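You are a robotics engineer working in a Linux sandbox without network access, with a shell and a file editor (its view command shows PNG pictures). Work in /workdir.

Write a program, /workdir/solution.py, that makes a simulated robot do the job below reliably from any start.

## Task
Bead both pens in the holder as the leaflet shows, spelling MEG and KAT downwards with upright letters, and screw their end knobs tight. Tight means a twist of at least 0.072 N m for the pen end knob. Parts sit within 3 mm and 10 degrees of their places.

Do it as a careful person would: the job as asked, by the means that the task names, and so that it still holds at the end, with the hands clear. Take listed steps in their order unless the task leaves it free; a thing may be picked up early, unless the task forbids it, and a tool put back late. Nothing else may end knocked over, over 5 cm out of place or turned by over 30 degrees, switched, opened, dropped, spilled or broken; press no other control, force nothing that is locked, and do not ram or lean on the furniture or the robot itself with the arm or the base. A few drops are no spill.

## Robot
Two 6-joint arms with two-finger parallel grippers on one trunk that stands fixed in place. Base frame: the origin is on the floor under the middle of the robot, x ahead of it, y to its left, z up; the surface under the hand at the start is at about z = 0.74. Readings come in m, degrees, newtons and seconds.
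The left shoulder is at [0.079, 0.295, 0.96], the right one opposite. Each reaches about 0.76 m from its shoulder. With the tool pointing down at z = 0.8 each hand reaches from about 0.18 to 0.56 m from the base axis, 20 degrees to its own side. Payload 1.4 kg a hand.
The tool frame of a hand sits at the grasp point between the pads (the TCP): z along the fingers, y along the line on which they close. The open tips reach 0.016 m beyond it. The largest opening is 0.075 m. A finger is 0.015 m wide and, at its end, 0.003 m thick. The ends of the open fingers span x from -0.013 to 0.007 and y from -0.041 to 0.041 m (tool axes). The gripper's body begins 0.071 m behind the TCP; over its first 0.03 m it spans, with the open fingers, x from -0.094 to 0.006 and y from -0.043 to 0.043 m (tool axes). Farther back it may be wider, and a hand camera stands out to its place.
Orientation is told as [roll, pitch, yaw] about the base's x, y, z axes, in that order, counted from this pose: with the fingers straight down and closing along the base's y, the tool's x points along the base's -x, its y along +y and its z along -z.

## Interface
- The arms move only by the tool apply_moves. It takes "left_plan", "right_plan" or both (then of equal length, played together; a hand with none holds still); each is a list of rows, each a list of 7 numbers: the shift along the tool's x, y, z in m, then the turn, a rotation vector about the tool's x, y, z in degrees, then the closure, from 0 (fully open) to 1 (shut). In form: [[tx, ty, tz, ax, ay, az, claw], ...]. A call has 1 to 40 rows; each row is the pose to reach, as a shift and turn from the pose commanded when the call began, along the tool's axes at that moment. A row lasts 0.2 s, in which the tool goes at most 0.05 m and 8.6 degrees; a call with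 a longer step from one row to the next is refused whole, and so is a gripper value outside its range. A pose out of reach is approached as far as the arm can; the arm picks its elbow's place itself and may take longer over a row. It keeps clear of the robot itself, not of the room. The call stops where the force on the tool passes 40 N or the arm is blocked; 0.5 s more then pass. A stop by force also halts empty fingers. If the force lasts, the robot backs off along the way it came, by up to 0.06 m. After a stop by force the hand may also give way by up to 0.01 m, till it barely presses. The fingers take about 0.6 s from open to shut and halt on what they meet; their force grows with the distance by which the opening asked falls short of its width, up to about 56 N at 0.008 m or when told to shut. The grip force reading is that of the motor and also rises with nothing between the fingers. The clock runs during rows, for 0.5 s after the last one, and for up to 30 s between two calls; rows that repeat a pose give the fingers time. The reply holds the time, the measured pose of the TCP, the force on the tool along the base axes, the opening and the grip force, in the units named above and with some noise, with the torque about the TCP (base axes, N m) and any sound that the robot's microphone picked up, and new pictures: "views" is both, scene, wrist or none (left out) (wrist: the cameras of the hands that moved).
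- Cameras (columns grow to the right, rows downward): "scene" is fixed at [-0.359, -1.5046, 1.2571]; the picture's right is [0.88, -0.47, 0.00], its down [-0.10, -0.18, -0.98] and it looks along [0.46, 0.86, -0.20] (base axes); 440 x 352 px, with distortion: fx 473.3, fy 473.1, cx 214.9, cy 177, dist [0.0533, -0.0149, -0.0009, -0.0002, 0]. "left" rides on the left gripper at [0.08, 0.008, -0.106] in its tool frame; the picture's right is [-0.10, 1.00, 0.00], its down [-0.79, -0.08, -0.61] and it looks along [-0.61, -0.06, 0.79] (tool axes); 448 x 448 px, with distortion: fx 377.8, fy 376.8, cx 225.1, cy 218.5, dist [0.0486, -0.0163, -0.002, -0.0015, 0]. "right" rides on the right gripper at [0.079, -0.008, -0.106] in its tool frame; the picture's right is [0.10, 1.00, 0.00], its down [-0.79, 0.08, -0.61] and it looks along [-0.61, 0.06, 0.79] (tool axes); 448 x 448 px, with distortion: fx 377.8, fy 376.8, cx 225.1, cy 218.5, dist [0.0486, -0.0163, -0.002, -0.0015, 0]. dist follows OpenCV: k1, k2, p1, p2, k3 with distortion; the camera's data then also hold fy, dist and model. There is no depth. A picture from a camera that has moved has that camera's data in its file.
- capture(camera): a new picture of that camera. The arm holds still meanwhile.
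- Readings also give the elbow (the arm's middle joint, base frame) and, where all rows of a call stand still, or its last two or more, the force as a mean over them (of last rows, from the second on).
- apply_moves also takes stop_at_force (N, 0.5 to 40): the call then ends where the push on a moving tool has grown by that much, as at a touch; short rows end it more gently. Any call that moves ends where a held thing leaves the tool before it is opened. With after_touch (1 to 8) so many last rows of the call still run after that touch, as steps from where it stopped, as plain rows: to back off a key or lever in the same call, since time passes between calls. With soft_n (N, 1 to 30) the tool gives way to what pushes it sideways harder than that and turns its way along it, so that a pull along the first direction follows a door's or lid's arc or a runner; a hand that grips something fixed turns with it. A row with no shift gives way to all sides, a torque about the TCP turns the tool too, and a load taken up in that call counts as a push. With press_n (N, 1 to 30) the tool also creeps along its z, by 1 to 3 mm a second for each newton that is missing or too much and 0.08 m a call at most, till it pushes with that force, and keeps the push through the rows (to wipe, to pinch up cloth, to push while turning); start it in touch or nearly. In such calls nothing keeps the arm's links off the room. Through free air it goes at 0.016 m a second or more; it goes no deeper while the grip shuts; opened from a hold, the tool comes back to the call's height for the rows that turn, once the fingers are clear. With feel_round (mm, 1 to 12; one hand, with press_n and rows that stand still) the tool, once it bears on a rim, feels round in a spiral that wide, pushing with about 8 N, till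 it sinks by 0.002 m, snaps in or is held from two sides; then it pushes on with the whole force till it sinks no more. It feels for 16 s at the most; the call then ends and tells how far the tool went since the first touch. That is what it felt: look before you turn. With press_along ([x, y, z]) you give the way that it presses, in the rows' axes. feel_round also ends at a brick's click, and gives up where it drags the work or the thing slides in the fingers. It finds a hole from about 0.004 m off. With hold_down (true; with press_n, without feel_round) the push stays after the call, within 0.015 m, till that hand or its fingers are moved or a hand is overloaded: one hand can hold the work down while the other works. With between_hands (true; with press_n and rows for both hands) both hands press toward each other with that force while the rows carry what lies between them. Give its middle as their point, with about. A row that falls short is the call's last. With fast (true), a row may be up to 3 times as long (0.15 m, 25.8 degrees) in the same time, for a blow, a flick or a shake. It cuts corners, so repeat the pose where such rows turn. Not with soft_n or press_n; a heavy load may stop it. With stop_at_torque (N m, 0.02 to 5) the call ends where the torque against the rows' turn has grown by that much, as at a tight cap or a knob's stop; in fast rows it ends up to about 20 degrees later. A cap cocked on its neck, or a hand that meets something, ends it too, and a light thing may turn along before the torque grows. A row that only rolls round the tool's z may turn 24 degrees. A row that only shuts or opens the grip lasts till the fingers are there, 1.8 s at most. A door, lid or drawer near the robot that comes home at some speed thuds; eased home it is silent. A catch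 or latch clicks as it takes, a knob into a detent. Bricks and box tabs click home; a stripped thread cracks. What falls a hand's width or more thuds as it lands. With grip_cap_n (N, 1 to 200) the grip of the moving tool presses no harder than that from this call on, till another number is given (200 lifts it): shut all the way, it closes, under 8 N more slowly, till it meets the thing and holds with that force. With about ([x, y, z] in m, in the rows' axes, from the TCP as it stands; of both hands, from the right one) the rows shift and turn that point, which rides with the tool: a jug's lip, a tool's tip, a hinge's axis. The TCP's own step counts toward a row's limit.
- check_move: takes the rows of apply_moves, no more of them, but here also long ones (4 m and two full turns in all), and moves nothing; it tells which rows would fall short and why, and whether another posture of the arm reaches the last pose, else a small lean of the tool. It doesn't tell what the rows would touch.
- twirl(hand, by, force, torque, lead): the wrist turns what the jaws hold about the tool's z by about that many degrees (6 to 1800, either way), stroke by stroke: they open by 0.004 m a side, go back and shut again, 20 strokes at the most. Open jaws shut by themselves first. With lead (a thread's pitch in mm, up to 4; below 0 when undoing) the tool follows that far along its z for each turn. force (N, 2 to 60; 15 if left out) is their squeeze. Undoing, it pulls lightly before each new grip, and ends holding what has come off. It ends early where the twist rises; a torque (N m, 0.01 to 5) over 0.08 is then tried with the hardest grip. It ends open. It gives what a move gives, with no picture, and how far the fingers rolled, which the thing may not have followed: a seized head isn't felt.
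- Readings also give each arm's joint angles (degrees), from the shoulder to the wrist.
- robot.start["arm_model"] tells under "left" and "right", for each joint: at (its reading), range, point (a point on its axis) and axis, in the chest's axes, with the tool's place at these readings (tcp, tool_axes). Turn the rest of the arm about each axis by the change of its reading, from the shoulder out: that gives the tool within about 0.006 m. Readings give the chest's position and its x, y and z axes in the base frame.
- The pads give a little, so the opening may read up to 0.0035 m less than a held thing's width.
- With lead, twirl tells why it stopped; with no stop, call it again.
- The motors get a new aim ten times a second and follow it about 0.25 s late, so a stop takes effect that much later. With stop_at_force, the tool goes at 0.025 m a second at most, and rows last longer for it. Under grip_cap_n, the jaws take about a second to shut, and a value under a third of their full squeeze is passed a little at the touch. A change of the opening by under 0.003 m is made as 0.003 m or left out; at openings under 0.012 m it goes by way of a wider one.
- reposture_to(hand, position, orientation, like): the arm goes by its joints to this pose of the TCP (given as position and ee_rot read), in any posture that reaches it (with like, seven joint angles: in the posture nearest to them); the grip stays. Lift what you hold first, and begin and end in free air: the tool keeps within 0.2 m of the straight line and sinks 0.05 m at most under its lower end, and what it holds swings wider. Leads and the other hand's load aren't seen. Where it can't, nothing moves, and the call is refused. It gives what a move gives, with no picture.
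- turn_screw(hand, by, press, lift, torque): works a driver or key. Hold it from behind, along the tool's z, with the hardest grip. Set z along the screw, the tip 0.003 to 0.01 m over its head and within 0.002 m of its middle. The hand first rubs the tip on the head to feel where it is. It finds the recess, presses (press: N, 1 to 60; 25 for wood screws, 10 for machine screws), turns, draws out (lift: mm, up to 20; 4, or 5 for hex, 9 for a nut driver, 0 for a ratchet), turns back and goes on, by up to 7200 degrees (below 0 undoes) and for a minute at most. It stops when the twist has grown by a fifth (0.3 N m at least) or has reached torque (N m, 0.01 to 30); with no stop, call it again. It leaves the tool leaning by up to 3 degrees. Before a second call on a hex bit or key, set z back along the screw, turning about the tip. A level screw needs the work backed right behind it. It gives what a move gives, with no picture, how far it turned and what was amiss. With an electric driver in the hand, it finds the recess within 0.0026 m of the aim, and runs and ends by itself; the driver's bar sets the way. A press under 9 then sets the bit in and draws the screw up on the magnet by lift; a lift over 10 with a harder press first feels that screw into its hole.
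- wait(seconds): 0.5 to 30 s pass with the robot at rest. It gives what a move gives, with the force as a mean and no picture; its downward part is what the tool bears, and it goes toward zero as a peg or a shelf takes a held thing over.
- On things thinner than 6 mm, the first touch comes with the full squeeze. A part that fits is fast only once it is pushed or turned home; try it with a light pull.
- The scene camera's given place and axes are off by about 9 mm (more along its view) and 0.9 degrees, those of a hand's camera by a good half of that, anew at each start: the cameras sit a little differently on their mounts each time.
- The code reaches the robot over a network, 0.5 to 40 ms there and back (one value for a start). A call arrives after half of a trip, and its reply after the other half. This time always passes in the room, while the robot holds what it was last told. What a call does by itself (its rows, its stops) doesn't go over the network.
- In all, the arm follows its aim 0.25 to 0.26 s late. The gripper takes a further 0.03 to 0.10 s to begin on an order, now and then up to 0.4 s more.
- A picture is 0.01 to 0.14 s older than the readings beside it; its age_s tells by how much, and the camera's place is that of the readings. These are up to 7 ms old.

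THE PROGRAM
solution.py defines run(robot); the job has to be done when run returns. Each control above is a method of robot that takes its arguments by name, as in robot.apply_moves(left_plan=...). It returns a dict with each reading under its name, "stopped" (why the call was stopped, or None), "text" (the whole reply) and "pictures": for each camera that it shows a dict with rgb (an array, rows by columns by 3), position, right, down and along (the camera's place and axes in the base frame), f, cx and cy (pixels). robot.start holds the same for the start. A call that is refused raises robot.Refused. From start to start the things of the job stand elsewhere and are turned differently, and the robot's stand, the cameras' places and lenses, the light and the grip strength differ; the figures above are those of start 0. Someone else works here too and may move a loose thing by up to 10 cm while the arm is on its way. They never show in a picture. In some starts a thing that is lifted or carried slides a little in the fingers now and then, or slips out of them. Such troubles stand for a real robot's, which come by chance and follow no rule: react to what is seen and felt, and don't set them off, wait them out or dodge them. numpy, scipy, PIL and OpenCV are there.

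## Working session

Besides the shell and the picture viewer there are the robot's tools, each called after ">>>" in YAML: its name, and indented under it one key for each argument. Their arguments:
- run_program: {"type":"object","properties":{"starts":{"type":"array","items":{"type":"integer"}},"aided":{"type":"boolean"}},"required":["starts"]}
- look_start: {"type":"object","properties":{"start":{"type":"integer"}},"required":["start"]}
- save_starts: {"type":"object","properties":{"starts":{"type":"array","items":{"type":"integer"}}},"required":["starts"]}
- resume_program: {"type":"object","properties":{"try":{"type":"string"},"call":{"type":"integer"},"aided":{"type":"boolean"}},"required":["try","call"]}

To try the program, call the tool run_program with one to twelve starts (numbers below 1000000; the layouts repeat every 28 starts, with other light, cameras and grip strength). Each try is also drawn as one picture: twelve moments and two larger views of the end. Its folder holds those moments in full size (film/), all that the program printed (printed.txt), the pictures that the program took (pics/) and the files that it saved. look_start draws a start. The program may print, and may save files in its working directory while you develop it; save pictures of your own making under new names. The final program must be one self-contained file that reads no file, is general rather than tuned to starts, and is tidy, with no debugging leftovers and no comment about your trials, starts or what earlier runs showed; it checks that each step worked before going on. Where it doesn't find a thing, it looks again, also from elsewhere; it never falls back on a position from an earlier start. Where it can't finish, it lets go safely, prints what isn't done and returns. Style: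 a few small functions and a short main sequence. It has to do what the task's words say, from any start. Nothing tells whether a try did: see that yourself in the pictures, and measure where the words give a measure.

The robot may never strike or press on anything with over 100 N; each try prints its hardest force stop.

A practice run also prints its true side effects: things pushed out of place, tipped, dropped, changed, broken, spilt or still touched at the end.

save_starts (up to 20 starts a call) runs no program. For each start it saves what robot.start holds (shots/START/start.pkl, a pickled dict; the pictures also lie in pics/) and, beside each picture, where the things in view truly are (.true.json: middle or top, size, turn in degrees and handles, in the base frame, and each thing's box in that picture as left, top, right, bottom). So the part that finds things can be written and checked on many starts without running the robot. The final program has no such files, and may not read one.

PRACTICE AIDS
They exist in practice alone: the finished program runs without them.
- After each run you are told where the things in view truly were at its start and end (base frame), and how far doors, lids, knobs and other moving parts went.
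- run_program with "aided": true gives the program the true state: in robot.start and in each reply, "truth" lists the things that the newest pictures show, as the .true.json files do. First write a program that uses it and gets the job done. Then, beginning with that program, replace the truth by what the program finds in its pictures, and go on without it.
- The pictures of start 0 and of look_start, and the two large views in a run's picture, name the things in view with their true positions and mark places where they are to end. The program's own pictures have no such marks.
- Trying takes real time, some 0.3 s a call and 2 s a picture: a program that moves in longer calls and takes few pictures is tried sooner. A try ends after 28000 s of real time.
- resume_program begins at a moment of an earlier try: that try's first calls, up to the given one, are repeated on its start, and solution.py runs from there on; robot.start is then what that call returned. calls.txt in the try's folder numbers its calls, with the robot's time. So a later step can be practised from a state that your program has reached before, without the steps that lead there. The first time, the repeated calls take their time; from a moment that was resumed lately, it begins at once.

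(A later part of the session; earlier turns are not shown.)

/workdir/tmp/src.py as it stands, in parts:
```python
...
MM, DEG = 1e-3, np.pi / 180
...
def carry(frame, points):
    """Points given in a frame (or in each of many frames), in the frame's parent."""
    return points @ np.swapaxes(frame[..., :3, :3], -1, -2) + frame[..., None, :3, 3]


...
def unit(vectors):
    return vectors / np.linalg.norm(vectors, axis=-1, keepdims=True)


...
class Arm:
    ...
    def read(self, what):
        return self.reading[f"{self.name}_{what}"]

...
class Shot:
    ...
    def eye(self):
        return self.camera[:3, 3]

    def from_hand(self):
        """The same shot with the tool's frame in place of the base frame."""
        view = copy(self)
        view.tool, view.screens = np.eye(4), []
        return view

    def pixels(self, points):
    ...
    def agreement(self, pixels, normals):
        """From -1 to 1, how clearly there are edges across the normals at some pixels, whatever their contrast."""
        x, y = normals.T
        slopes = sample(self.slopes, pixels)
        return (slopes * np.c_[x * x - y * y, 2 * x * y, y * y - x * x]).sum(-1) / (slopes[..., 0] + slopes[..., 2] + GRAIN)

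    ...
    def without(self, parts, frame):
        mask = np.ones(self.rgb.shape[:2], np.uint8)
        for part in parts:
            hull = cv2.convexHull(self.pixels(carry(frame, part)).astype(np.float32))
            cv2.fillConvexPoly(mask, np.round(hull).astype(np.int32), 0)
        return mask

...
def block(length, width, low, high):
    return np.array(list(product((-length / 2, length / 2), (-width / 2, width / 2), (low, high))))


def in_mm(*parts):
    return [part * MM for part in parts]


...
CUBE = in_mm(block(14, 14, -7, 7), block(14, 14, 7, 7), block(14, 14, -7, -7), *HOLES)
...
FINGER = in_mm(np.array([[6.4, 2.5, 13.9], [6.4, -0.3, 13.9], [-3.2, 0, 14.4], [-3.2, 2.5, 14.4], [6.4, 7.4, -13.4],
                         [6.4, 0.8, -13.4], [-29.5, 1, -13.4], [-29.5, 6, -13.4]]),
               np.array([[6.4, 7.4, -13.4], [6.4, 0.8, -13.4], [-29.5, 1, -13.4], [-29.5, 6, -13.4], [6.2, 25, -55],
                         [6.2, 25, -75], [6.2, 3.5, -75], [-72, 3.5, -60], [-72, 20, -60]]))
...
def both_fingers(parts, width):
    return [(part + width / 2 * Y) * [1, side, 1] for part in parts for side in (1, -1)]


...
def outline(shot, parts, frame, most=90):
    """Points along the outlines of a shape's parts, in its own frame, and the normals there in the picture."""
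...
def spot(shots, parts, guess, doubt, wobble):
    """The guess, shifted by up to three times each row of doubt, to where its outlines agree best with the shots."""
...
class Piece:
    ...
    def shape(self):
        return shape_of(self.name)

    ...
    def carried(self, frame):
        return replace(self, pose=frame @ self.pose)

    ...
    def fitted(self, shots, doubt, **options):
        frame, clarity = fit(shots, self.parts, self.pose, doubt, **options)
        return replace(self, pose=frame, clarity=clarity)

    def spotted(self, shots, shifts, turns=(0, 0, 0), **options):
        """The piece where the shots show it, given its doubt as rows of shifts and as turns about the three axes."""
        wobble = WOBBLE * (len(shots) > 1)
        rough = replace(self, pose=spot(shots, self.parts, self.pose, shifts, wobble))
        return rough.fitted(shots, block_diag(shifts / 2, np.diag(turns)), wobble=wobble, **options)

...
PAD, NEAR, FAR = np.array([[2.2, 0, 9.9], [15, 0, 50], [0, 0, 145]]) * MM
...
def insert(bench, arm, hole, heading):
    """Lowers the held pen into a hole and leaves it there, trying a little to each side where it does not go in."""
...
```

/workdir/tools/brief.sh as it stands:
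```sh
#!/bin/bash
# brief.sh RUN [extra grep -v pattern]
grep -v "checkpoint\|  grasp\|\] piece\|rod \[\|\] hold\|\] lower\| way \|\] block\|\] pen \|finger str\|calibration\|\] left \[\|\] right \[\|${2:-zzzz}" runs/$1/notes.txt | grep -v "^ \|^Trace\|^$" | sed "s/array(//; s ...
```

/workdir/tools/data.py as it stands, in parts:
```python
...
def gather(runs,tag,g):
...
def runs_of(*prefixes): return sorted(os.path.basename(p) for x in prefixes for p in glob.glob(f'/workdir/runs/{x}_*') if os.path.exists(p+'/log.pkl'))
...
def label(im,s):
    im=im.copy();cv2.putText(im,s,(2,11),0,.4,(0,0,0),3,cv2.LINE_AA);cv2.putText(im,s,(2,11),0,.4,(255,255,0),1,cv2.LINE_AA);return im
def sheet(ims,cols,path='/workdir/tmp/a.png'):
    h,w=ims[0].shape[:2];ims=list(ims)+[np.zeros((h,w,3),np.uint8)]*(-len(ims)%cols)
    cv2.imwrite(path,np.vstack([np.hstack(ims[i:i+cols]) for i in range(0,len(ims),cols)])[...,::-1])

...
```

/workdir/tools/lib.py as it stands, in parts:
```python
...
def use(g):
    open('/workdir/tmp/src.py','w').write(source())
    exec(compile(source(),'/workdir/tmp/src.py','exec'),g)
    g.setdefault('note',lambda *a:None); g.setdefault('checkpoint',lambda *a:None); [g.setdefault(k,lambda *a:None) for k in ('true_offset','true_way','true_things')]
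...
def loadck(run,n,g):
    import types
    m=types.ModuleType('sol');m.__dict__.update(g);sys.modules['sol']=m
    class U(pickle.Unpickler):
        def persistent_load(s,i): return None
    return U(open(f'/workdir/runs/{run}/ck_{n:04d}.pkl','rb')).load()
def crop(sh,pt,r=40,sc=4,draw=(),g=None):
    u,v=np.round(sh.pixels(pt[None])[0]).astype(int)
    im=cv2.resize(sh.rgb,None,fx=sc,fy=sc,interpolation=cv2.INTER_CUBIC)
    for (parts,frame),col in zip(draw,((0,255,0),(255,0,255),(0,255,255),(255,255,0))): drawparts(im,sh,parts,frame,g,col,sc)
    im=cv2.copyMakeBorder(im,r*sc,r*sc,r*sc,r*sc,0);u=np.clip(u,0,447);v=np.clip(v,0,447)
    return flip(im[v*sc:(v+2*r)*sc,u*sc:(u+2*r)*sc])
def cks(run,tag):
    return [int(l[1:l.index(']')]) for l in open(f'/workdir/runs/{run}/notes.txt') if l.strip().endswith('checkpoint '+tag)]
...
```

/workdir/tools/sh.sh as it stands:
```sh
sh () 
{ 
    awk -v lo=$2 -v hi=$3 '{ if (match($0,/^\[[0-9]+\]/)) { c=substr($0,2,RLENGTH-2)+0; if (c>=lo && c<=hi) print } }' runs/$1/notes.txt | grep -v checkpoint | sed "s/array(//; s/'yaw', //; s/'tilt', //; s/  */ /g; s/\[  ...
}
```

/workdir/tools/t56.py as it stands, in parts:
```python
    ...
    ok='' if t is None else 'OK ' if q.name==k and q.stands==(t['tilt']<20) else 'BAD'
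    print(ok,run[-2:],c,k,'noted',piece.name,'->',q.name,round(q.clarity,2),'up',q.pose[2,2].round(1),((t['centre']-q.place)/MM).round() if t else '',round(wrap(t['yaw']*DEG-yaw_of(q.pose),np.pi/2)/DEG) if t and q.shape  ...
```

```bash
cd /workdir; source tools/sh.sh; sh 026_start47 64 64 | grep -v "piece\|read" | cut -c1-200;  tools/brief.sh 026_start47 "views" | awk '/STEP knob/{exit} 1' | sed 's/np.float64//g' | cut -c1-150; sh 026_start47 195 400 | grep "way\|lower"
```

```text
[64] finger strength 0.8
[64] finger strength 0.78
[64] calibration 1660 2825 0.137 play 0.57
[64] left [-0.2061 0.2422 0.5436 0.7674 2.0108 -1.1458] [-0. 0.0239 0.0026 0.0149 0.0162 0.0001] [77.806 8.7252 -104.3603]
[64] right [0.2184 0.4415 -0.0312 0.1033 0.3379 -0.9906] [-0. 0.0203 0.0007 0.0151 0.0154 0.0002] [85.5413 -9.0231 -115.2972]
[64] block [0.05 0.15 0.046] [0.5017 0.0039 0.7834] [0.0, np.float64(0.86), np.float64(0.19), np.float64(0.2)]
[64] block [0.06 0.13 0.04] [0.4749 0.2064 0.7797] [0.0, np.float64(0.81), np.float64(0.48), np.float64(0.14)]
[64] block [0.152 0.152 0.006] [0.5125 -0.1996 0.7394] [0.0, np.float64(0.87), np.float64(0.34), np.float64(0.38)]
[64] pen pink [0.5058 0.2231 0.7468] [0.0002 0.0114 0.9999] 0.6
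[64] pen teal [0.4441 0.1895 0.747 ] [-0.0054 0.0498 0.9987] 0.59
[64] STEP teal
[64] grasp left teal 0.2 h/t/r/twist/lean [-31. 50. 0. 2. 48.]
[64] grasp right teal 0.3 h/t/r/twist/lean [29. 45. 0. 3. 46.]
[64] views left [(-15, 45, np.float64(1.0), np.float64(0.0)), (-85, 45, np.float64(1.0), np.float64(0.0)), (55, 45, np.float64(1.0), np.float64(0.0))]
[64] STEP teal
[70] examine pen teal [-0.4 0.5 0.4] 0.63 true ([6., -6., -2.]), -62.0, -31, 2, 3)
[72] pick teal [-0.4 -0.8 1.2] 0.64 0.63
[83] travel left [0.476 -0.009 0.907] gap 7
[87] stands teal [-1. 2.2 3.5] 0.59 true ([3., -4., -1.]), -30.0, 0, 0, 0)
[87] STEP pink
[94] examine pen pink [1.1 2.6 0. ] 0.61 true ([6., -7., -1.]), -62.0, -31, 0, 1)
[96] pick pink [-0.6 -1. 0.2] 0.58 0.61
[112] stands pink [-0.7 2.3 2.7] 0.62 true ([3., -5., -1.]), -30.0, 0, 1, 0)
[119] examine white -> white [0.397 0.0731 0.7407] [3.4 -1.1 -7.2] up 1.0 0.84 true ([1., -3., 6.]), -87.0, -2, 0, 0)
[125] examine white -> white [0.3943 -0.3131 0.7456] [-1.1 -0.9 -1. ] up 1.0 0.73 true ([1., -3., 1.]), -107.0, -14, 0, 0)
[131] examine teal -> teal [0.4913 -0.1822 0.7529] [0.4 -0.1 -1.4] up 1.0 0.77 true ([-0., -4., 2.]), 90.0, 3, 0, 0)
[137] read [('pink', 4, (1.0), 82), ('red', 25, (-1.0), 57), ('red', 25, (1.0), 56)]
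[137] examine pink -> pink [0.5699 -0.219 0.7527] [0.3 -0.2 -0.3] up 1.0 0.84 true ([-3., -5., 2.]), -90.0, 90, 0, 0)
[143] examine black -> black [0.5547 -0.0735 0.7434] [0.3 3.2 -2.3] up 1.0 0.66 true ([0., -8., 4.]), -179.0, -4, 0, 0)
[149] examine knob -> knob [0.4517 -0.259 0.7548] [-1.2 -1.5 0.3] up 1.0 0.6 true ([1., -3., 1.]), 90.0, 6, 0, 0)
[155] examine knob -> knob [0.4512 -0.1441 0.7527] [-0.6 -0.6 -1. ] up 1.0 0.58 true ([2., -4., 3.]), 90.0, 5, 0, 0)
[161] examine knob -> white [0.5044 -0.5312 0.7448] [-2.7 -3.8 -2.2] up 1.0 0.32 true ([-109., 215., 2.]), -107.0, -10, 0, 0)
[161] SPECIAL yellow {'green': (0.2), 'purple': (0.2), 'white': (0.1), 'yellow': (10.1), 'red': (0.4), 'orange': np.floa
[161] STEP bead
[168] read [('yellow', 2, (0.0), 55), ('yellow', 2, (0.0), 43), ('orange', 22, (0.0), 42)]
[168] examine yellow -> yellow [0.5238 -0.2924 0.7456] [0.9 0.9 -1.3] up 0.0 0.8 true ([-2., -6., 1.]), 11.0, 12, 90, 90)
[170] pick yellow [-3.1 0.8 3. ] 0.79 0.8
[174] set down yellow [0.2717 -0.0565 0.747 ] 3.6 h/t/r/slant [30. -35. 0. 18.]
[185] read [('yellow', 2, (1.0), 100), ('orange', 23, (1.0), 72), ('yellow', 2, (-1.0), 56)]
[185] examine yellow -> yellow [0.2693 -0.0508 0.7507] [-3.2 5.3 2.7] up 1.0 0.86 true ([5., -2., -4.]), -12.0, 79, 0, 0)
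[187] pick yellow [-1. 0. 0.5] 0.83 0.86
[259] MISSED
[292] sits yellow [1.6 2.9 1.1] 0.38 piece 0.74 bare -0.09 true ([0., -6., -2.]), 90.0, 1, 1, 1)
[292] STEP bead
[301] examine black -> black [0.555 -0.0736 0.7434] [0.3 -0.1 -0.1] up 1.0 0.69 true ([0., -7., 4.]), -179.0, -1, 0, 0)
[303] pick black [0.7 -2.3 0.5] 0.7 0.69
[309] set down black [0.2717 -0.0565 0.747 ] 0.2 h/t/r/slant [15. 15. -15. 1.]
[320] examine black -> black [0.6192 0.0539 0.748 ] [-3.2 -1.8 2.6] up 1.0 0.66 true ([4., -3., -1.]), 150.0, 2, 0, 0)
[322] pick black [1.1 2.3 -0.6] 0.75 0.66
[380] MISSED
[433] sits black [-0. 2.4 2.9] 0.46 piece 0.44 bare 0.03 true ([3., -7., -3.]), 177.0, 2, 0, 1)
[440] measure left [-1.1 1.3 3.4] 0.54 true ([4., -5., -4.]), -30.0, 0, 0, 1)
[440] cube [(1, (0.61)), (2, (0.61)), (-7, (0.47))]
[440] cubes [1] [('teal', 0.746, -30.0, 0), ('yellow', 0.824, 92.0, 0), ('black', 0.838, 177.0, 0)]
[444] turn cube 0.0136
[457] measure right [2.2 -0.6 -3. ] 0.52 true ([2., -5., 3.]), -30.0, 0, 2, 1)
[457] cube [(-16, (0.64)), (18, (0.34)), (-16, (0.64))]
[457] cubes [-16] [('teal', 0.746, -30.0, 2), ('yellow', 0.824, 73.0, 2), ('black', 0.838, 164.0, 2)]
[463] turn cube 0.0134
[474] measure right [2.5 3.4 -2.3] 0.46 true ([2., -5., 2.]), -30.0, 0, 1, 1)
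[474] cube [(0, (0.66)), (0, (0.65)), (0, (0.66))]
[474] cubes [0] [('teal', 0.746, -30.0, 1), ('yellow', 0.824, 90.0, 1), ('black', 0.838, -179.0, 1)]
[203] way [-4.9 7.9 -18.3] misfit 0 true ([4., 8., -12.]), 89.0, 1, 0)
[214] way [1.1 -0.4 -2. ] misfit 0 true ([7., 0., 1.]), 90.0, 1, 1)
[224] way [-2. 0.8 -11.1] misfit 0 true ([5., 0., -2.]), 89.0, 1, 0)
[235] way [5.3 -0.5 0.7] misfit 0 true ([4., -1., 1.]), 90.0, 2, 1)
[246] way [-2.3 1.1 -9. ] misfit 0 true ([3., 0., 0.]), 89.0, 1, 1)
[256] lower [5.2 -2.1 23.4] [-7.7, 5.7, -1.3] True
[257] lower [1.9 -0. 14.7] [-4.6, 3.4, -1.5] True
[259] way [-6.4 1.4 6.8] misfit 0 true ([1., 0., 10.]), 90.0, 1, 1)
[264] way [-4.3 1.6 -11.2] misfit 0 true ([2., 0., -8.]), 90.0, 1, 2)
[268] way [1.7 0.9 -4.9] misfit 0 true ([7., -1., -1.]), 90.0, 1, 2)
[275] way [0.9 0.7 -2.1] misfit 0 true ([6., -1., 0.]), 89.0, 1, 1)
[280] way [-0.4 0.1 -6.3] misfit 0 true ([5., -2., -3.]), 90.0, 1, 1)
[281] lower [8.1 -3.8 16.4] [-5.8, 5.4, -0.7] True
[282] lower [0.9 -2.4 1.2] [-6.6, 5.8, -1.6] True
[284] way [-2.8 0.3 11.9] misfit 0 true ([3., 0., 16.]), 90.0, 1, 2)
[286] lower [2. -1.9 3.3] [0.7, -0.1, 0.7] False
[333] way [-11.3 3.3 -16.1] misfit 0 true ([2., 2., -8.]), 177.0, 1, 1)
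[344] way [4.6 -1.6 -7.8] misfit 0 true ([12., -3., 3.]), 178.0, 3, 1)
[352] way [5.8 -2. -0.4] misfit 0 true ([10., -1., 7.]), 177.0, 4, 1)
[363] way [4.6 0.8 -2.4] misfit 0 true ([8., 1., 5.]), 177.0, 3, 2)
[367] way [4.2 1.2 -5.4] misfit 0 true ([5., 0., 3.]), 177.0, 4, 2)
[377] lower [-4.1 -2.7 13.5] [-1.5, -1.5, -3.1] True
[378] lower [-2.4 -1.3 2. ] [-3.7, -1.7, 2.6] False
[380] way [4.4 5.6 10.4] misfit 0 true ([6., 3., 20.]), 176.0, 4, 3)
[385] way [-4.4 0.4 -18.7] misfit 0 true ([-3., 0., -11.]), 178.0, 6, 1)
[392] way [0.3 0.6 -2. ] misfit 0 true ([2., 1., 3.]), 177.0, 5, 1)
```

```bash
cd /workdir; cat > tools/t69.py <<'E'
import sys; sys.path.insert(0,'/workdir/tools')
from data import *
use(globals())
ims=[]
for a in sys.argv[1:]:
    run,c=a.rsplit(':',1);c=int(c);run=run if '_' in run else '026_start'+run
    shots,held,pen=loadck(run,c,globals())
    arm=shots[0].arm;shot=shots[1]
    for p in (held,pen,arm.held): p.clarity=0;p.sure=False
    fingers = both_fingers(FINGER, arm.read("grip_width"))
    sideways = unit(np.cross(arm.tool[:3, 3] - shot.eye, Z))
    tool = spot([shot], fingers+[carry(arm.held.pose, arm.held.shape[0])], arm.tool, np.array([3.5 * sideways, 3.5 * Z]) * MM, 0)
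    g=lambda im:np.uint8(255*(im/255)**.6)
    ims.append(label(g(crop(shot,held.place+.02*Z,90,2)),f'{a} {((tool-arm.tool)[:3,3]/MM).round(1)}'))
    ims.append(g(crop(shot,held.place+.02*Z,90,2,[(fingers,tool),(held.shape[:1],tool@arm.held.pose)],globals())))
sheet(ims,4)
E
python3 tools/t69.py 47:203 47:385 47:505 47:536 47:333 57:181
```

```text
(no output)
```

View /workdir/tmp/a.png

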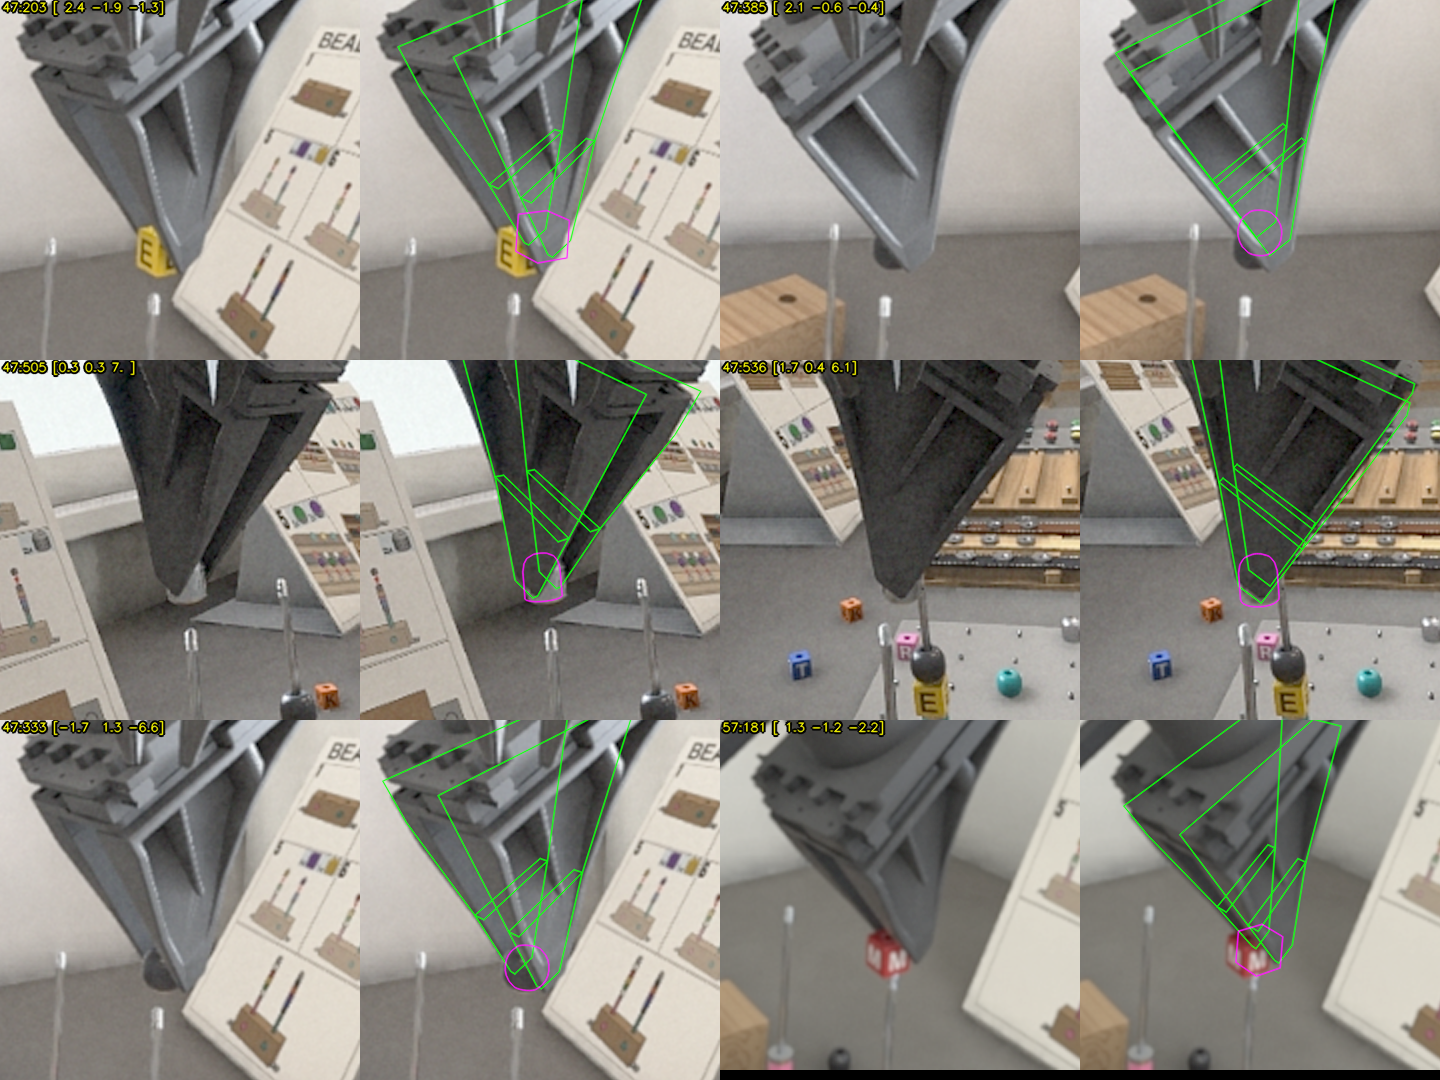

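```bash
cd /workdir; cat > tools/t71.py <<'E'
import sys,re; sys.path.insert(0,'/workdir/tools')
from data import *
use(globals())
def fix(*ps):
    for p in ps: p.clarity=getattr(p,'clarity',0);p.sure=False
ROOT=in_mm(block(200,100,-100,-42))
def fingers_seen(shot,arm):
    fingers=both_fingers(FINGER,arm.read('grip_width'));sw=unit(np.cross(arm.tool[:3,3]-shot.eye,Z))
    view=copy(shot);view.clear=shot.clear*cv2.dilate(shot.without(fingers,arm.tool),np.ones((3,3),np.uint8))*(np.linalg.norm(np.moveaxis(np.mgrid[:448,:448],0,-1)[...,::-1]-shot.pixels(arm.tool[:3,3]),axis=-1)<R*378/np.linalg.norm(shot.eye-arm.tool[:3,3]))
    tool=spot([view],fingers,arm.tool,np.array([4*sw,4*Z])*MM,0)
    p,n=outline(view,fingers,arm.tool)
    return tool,view.agreement(view.pixels(carry(tool,p)),n).mean(),p,sw
R=float(sys.argv[1])*MM
E=[];ims=[];K=[]
for run,c,(shots,held,pen),T in gather(runs_of('024','026'),'sighted',globals()):
    fix(held,pen);own,side=shots;arm=own.arm;fix(arm.held)
    tool,cl,p,sw=fingers_seen(side,arm);d=(tool-arm.tool)[:3,3]/MM
    E.append((run,c,d@sw,d[2],cl))
    im=crop(side,arm.tool[:3,3],60,2,[([q[None]+np.eye(3)*1e-4 for q in p[::2]],tool)],globals());ims.append(label(np.uint8(255*(im/255)**.6),f'{run[-2:]}:{c} {d@sw:.1f} {d[2]:.1f} {cl:.2f}'))
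cl=np.array([e[4] for e in E]);print(np.percentile(cl,[0,5,25,50,75]))
k=np.argsort(cl);sheet([ims[i] for i in list(k[:18])+list(k[18::14])][:30],6)
for r in sorted({e[0] for e in E}):
    v=np.array([e[2:4] for e in E if e[0]==r]);print(r,v[:,1].round().astype(int).tolist())
E
python3 tools/t71.py 45
```

```text
[0.4589 0.5189 0.6045 0.6823 0.7287]
024_start28 [0, 0, 0, 0, 0, 0, 0, 0, 1, 1, 1, 0, 1, 0, 0, 1, 0, 1, 0, 0, 0, 0, 1, 0, 1, 0, 0, 0, 0, 1, 1]
024_start29 [2, 2, 3, 3, 2, 2, 2, 2, 2, 3, 2, 3, 3, 3, 2, 2, 3, 3, 3, 3, 2]
024_start33 [-1, -1, 0, 1, 0]
024_start34 [0, 0, 0, -1]
024_start35 [0, -2, -1, -1, -1, -1, -1, 0, -1, -2, -1]
024_start36 [1, 1, 1, 0, 0, 0, 0, 0, 0, 0, 0, 0, -1, 0, -1, 0, 0, 1, 0, -1, 0, 1, 0, -1, 0, 0, 0, -1, 0, 0, 0, 0, 0, 0, 0, 0, 0, 0, 0, 1, 1, 0, 0, 0, -1, 1, 1, 0, 0, 1, 0, -1, 1, 0, 1, 0, 1, 2, 0, 0, 0, 0]
024_start40 [2, 1, 2, 1, 2]
026_start47 [-8, -7, -8, -4, -8, -8, 0, -4, -5, -1, -5, -8, -7, -7, -8, -8, 6, -6, 0, -4, 0, -1, 1, 8, 8, 7, 8, 8, 8, 7, 8, 7, 7, 8, 8, 7, 8, 7]
026_start57 [-2, -3, -2, -3, -2, -3, -1, 0, 0, -1, -1, -1]
026_start59 [-1, 0, 0, 0, 0, -2, -1, 0, -1, 0, -1, 0, 0, -1, 0]
026_start61 [0, 0, 0, -3, -3, -2, -3, -3, -3, -2]
026_start66 [-1, -1, -1, -1]
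```

View /workdir/tmp/a.png

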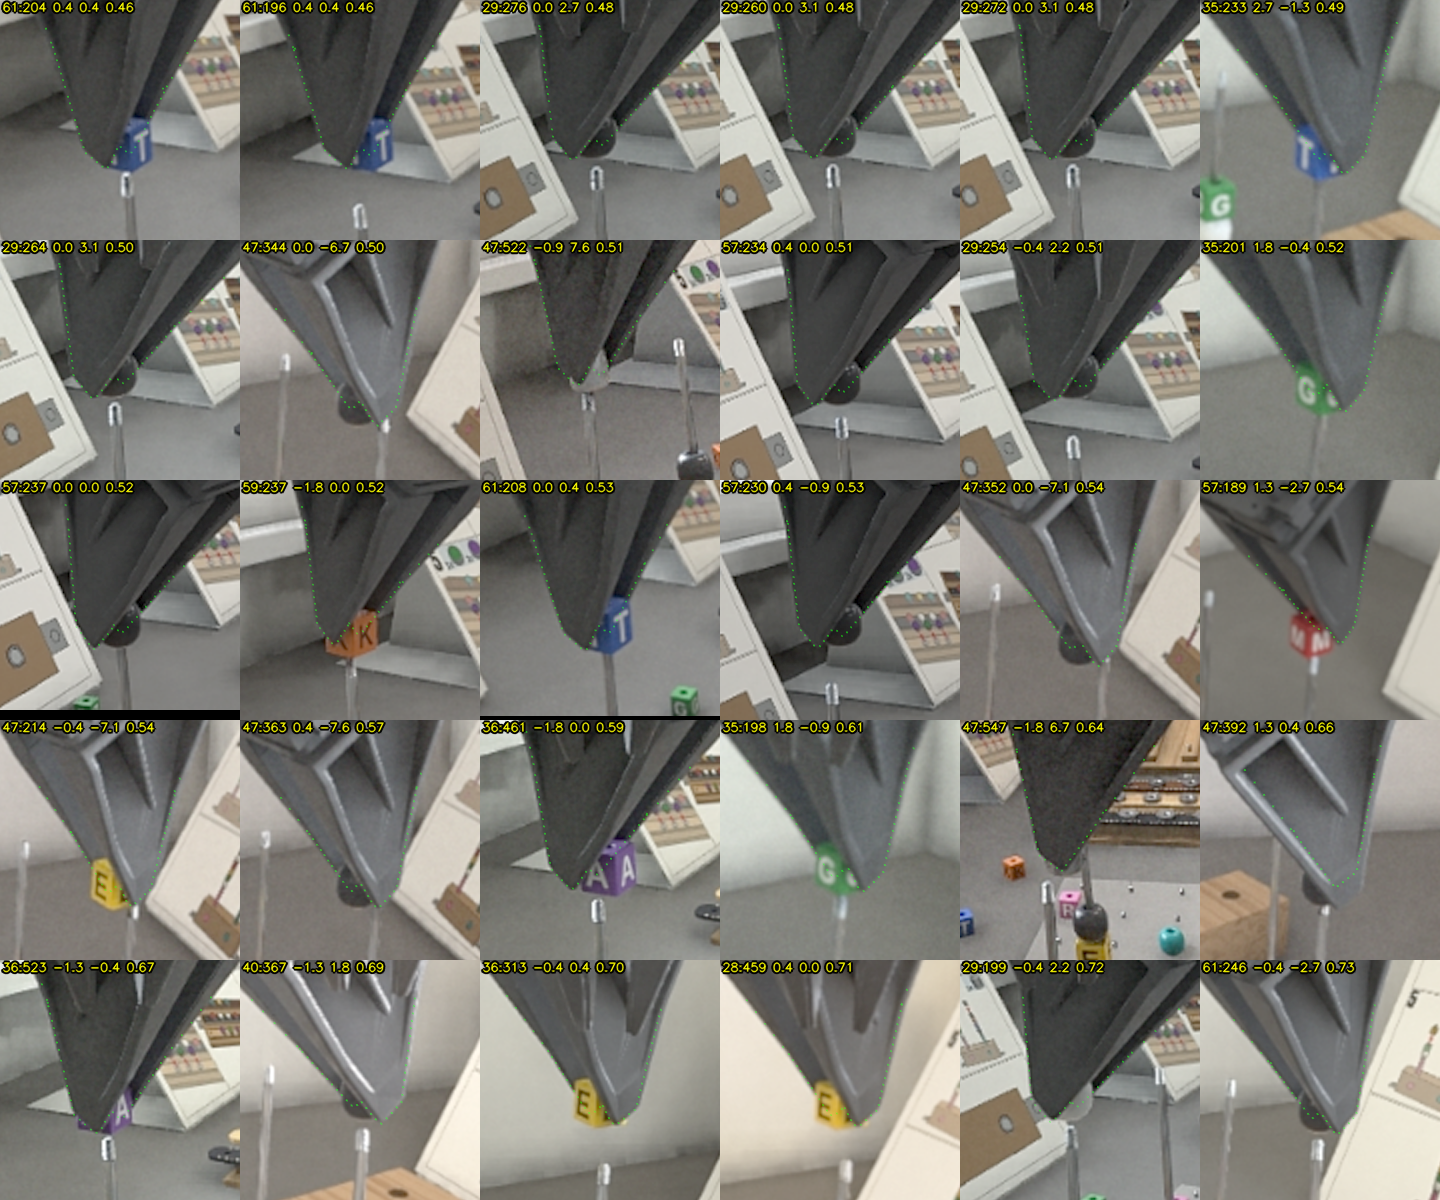

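```bash
cd /workdir; cat > tools/t72.py <<'E'
import sys,re; sys.path.insert(0,'/workdir/tools')
from data import *
use(globals())
def fix(*ps):
    for p in ps: p.clarity=getattr(p,'clarity',0);p.sure=False
def fingers_seen(shot,arm):
    fingers=both_fingers(FINGER,arm.read('grip_width'));sw=unit(np.cross(arm.tool[:3,3]-shot.eye,Z))
    view=copy(shot);view.clear=shot.clear*cv2.dilate(shot.without(fingers,arm.tool),np.ones((3,3),np.uint8))*(np.linalg.norm(np.moveaxis(np.mgrid[:448,:448],0,-1)[...,::-1]-shot.pixels(arm.tool[:3,3]),axis=-1)<.045*378/np.linalg.norm(shot.eye-arm.tool[:3,3]))
    return spot([view],fingers,arm.tool,np.array([4*sw,4*Z])*MM,0),sw,fingers
G={}
for run,c,(shots,held,pen),T in gather(runs_of('024','026'),'sighted',globals()):
    fix(held,pen);own,side=shots;arm=own.arm;fix(arm.held)
    if run[-2:]=='36' and 800<c<870 and run[:3]=='024': continue
    tool,sw,fingers=fingers_seen(side,arm)
    view=own.from_hand();view.clear=np.ones_like(own.clear)
    h=arm.held;sight=unit((h.middle-view.eye)*[1,0,1])
    rows=block_diag(np.array([np.cross(sight,Y),8*sight,.3*Y])*MM,np.diag((5 if h.shape is CUBE else 1.5)*DEG*Y))
    free=h.fitted([view],rows,wobble=0);d_own=(free.middle-PAD)@sight/MM
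    nearer=fingers[int((side.eye-tool[:3,3])@tool[:3,1]<0)::2]
    side.clear=side.clear*cv2.erode(side.without(nearer,tool),np.ones((3,3),np.uint8))
    p=h.carried(tool).spotted([side],np.array([4*sw,1.5*Z])*MM)
    s=(p.place-h.carried(tool).place)@sw/(tool[:3,:3]@sight@sw)
    d_side=(h.middle-PAD)@sight/MM+s/MM
    st=[x for x in cks(run,'close') if x<c][-1]
    G.setdefault((run[-2:],st,arm.name[0],h.name),[]).append((d_own,d_side,p.clarity,free.clarity))
for k,v in G.items():
    v=np.array(v);print(*k,len(v),'own %.1f (%.1f) side %.1f (%.1f) cl %.2f %.2f'%(np.median(v[:,0]),v[:,0].std(),np.median(v[:,1]),v[:,1].std(),*np.median(v[:,2:],0)))
E
python3 tools/t72.py
```

```text
28 248 l white 3 own -0.1 (0.5) side 0.6 (0.2) cl 0.43 0.49
28 283 l black 3 own -2.2 (0.2) side -2.6 (0.3) cl 0.63 0.63
28 338 l green 3 own 1.2 (0.1) side -4.3 (0.8) cl 0.64 0.79
28 400 l blue 5 own 0.1 (0.9) side -3.6 (0.2) cl 0.58 0.80
28 449 l yellow 4 own 2.0 (0.4) side -1.9 (0.2) cl 0.67 0.82
28 491 l purple 6 own 0.0 (0.0) side -4.5 (0.4) cl 0.62 0.81
28 539 l red 4 own 1.9 (0.1) side -4.1 (0.4) cl 0.66 0.81
28 585 l orange 3 own -0.4 (0.2) side -4.3 (0.2) cl 0.65 0.74
29 117 r white 15 own -1.4 (1.4) side -1.6 (2.2) cl 0.52 0.45
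29 240 r black 6 own -0.8 (0.3) side -2.8 (0.2) cl 0.64 0.57
33 300 l black 5 own -1.2 (0.4) side -3.4 (0.4) cl 0.66 0.53
34 118 r white 4 own -1.7 (0.2) side -2.4 (0.3) cl 0.59 0.64
35 116 l white 5 own 1.4 (0.4) side 0.2 (0.3) cl 0.66 0.57
35 184 l green 3 own 1.7 (0.2) side -3.4 (0.3) cl 0.58 0.81
35 214 l blue 3 own 0.4 (0.1) side -5.3 (0.3) cl 0.63 0.81
36 133 l white 3 own -0.9 (0.3) side -0.4 (0.3) cl 0.65 0.56
36 170 l black 3 own 3.0 (0.5) side 0.1 (0.6) cl 0.54 0.56
36 206 l green 3 own 1.4 (0.3) side -3.9 (0.4) cl 0.62 0.76
36 242 r blue 6 own 1.7 (0.2) side -2.7 (0.2) cl 0.59 0.81
36 303 l yellow 3 own 1.4 (0.1) side -2.4 (0.3) cl 0.65 0.80
36 337 r purple 16 own -5.2 (0.2) side -9.4 (0.4) cl 0.61 0.79
36 489 r purple 4 own 6.8 (0.1) side 0.6 (0.1) cl 0.62 0.78
36 539 l red 3 own 3.4 (0.8) side -2.2 (0.4) cl 0.61 0.68
36 570 r orange 4 own 1.6 (0.1) side -2.7 (0.0) cl 0.63 0.80
36 749 l black 5 own -0.2 (0.3) side -2.4 (0.2) cl 0.63 0.62
36 877 l knob 4 own 0.4 (0.2) side -0.7 (1.9) cl 0.42 0.50
40 336 l black 5 own 8.0 (0.2) side -0.9 (0.3) cl 0.59 0.56
47 185 l yellow 11 own 0.5 (0.3) side -2.5 (2.0) cl 0.60 0.81
47 320 l black 12 own -2.0 (0.7) side -2.4 (1.6) cl 0.58 0.64
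47 481 r knob 15 own 14.8 (4.3) side -0.2 (3.9) cl 0.48 0.46
57 162 l red 6 own -5.2 (0.2) side -8.3 (0.4) cl 0.48 0.75
57 212 r black 3 own -3.4 (0.9) side -5.0 (0.2) cl 0.67 0.59
57 291 l knob 3 own 3.3 (0.2) side 0.9 (0.1) cl 0.57 0.49
59 206 r orange 7 own 4.7 (0.2) side -1.8 (0.2) cl 0.64 0.66
59 277 r black 4 own -5.2 (0.3) side -6.0 (0.2) cl 0.70 0.59
59 369 l knob 4 own 1.0 (4.5) side -0.6 (0.4) cl 0.47 0.55
61 186 r blue 3 own 1.0 (1.0) side -4.8 (0.2) cl 0.59 0.77
61 226 l black 3 own -1.2 (0.1) side -2.2 (0.1) cl 0.66 0.62
61 305 l knob 4 own 7.9 (5.9) side 0.1 (0.2) cl 0.48 0.42
66 345 l knob 4 own 6.8 (3.6) side 2.6 (1.6) cl 0.19 0.37
```

```bash
cd /workdir && ls && wc -l parts/*.py
```

```text
__pycache__
parts
pics
runs
shots
solution.py
start0
tmp
tools
   28 parts/00_head.py
  101 parts/10_geom.py
   33 parts/20_kin.py
  103 parts/25_arm.py
  111 parts/30_shot.py
   45 parts/32_shapes.py
   75 parts/35_fit.py
  105 parts/40_calibrate.py
  258 parts/50_find.py
  112 parts/55_bench.py
   68 parts/58_survey.py
   64 parts/60_travel.py
  195 parts/65_grasp.py
   76 parts/68_fetch.py
   69 parts/70_pens.py
   89 parts/75_thread.py
  110 parts/80_knob.py
   42 parts/90_main.py
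 1684 total
```

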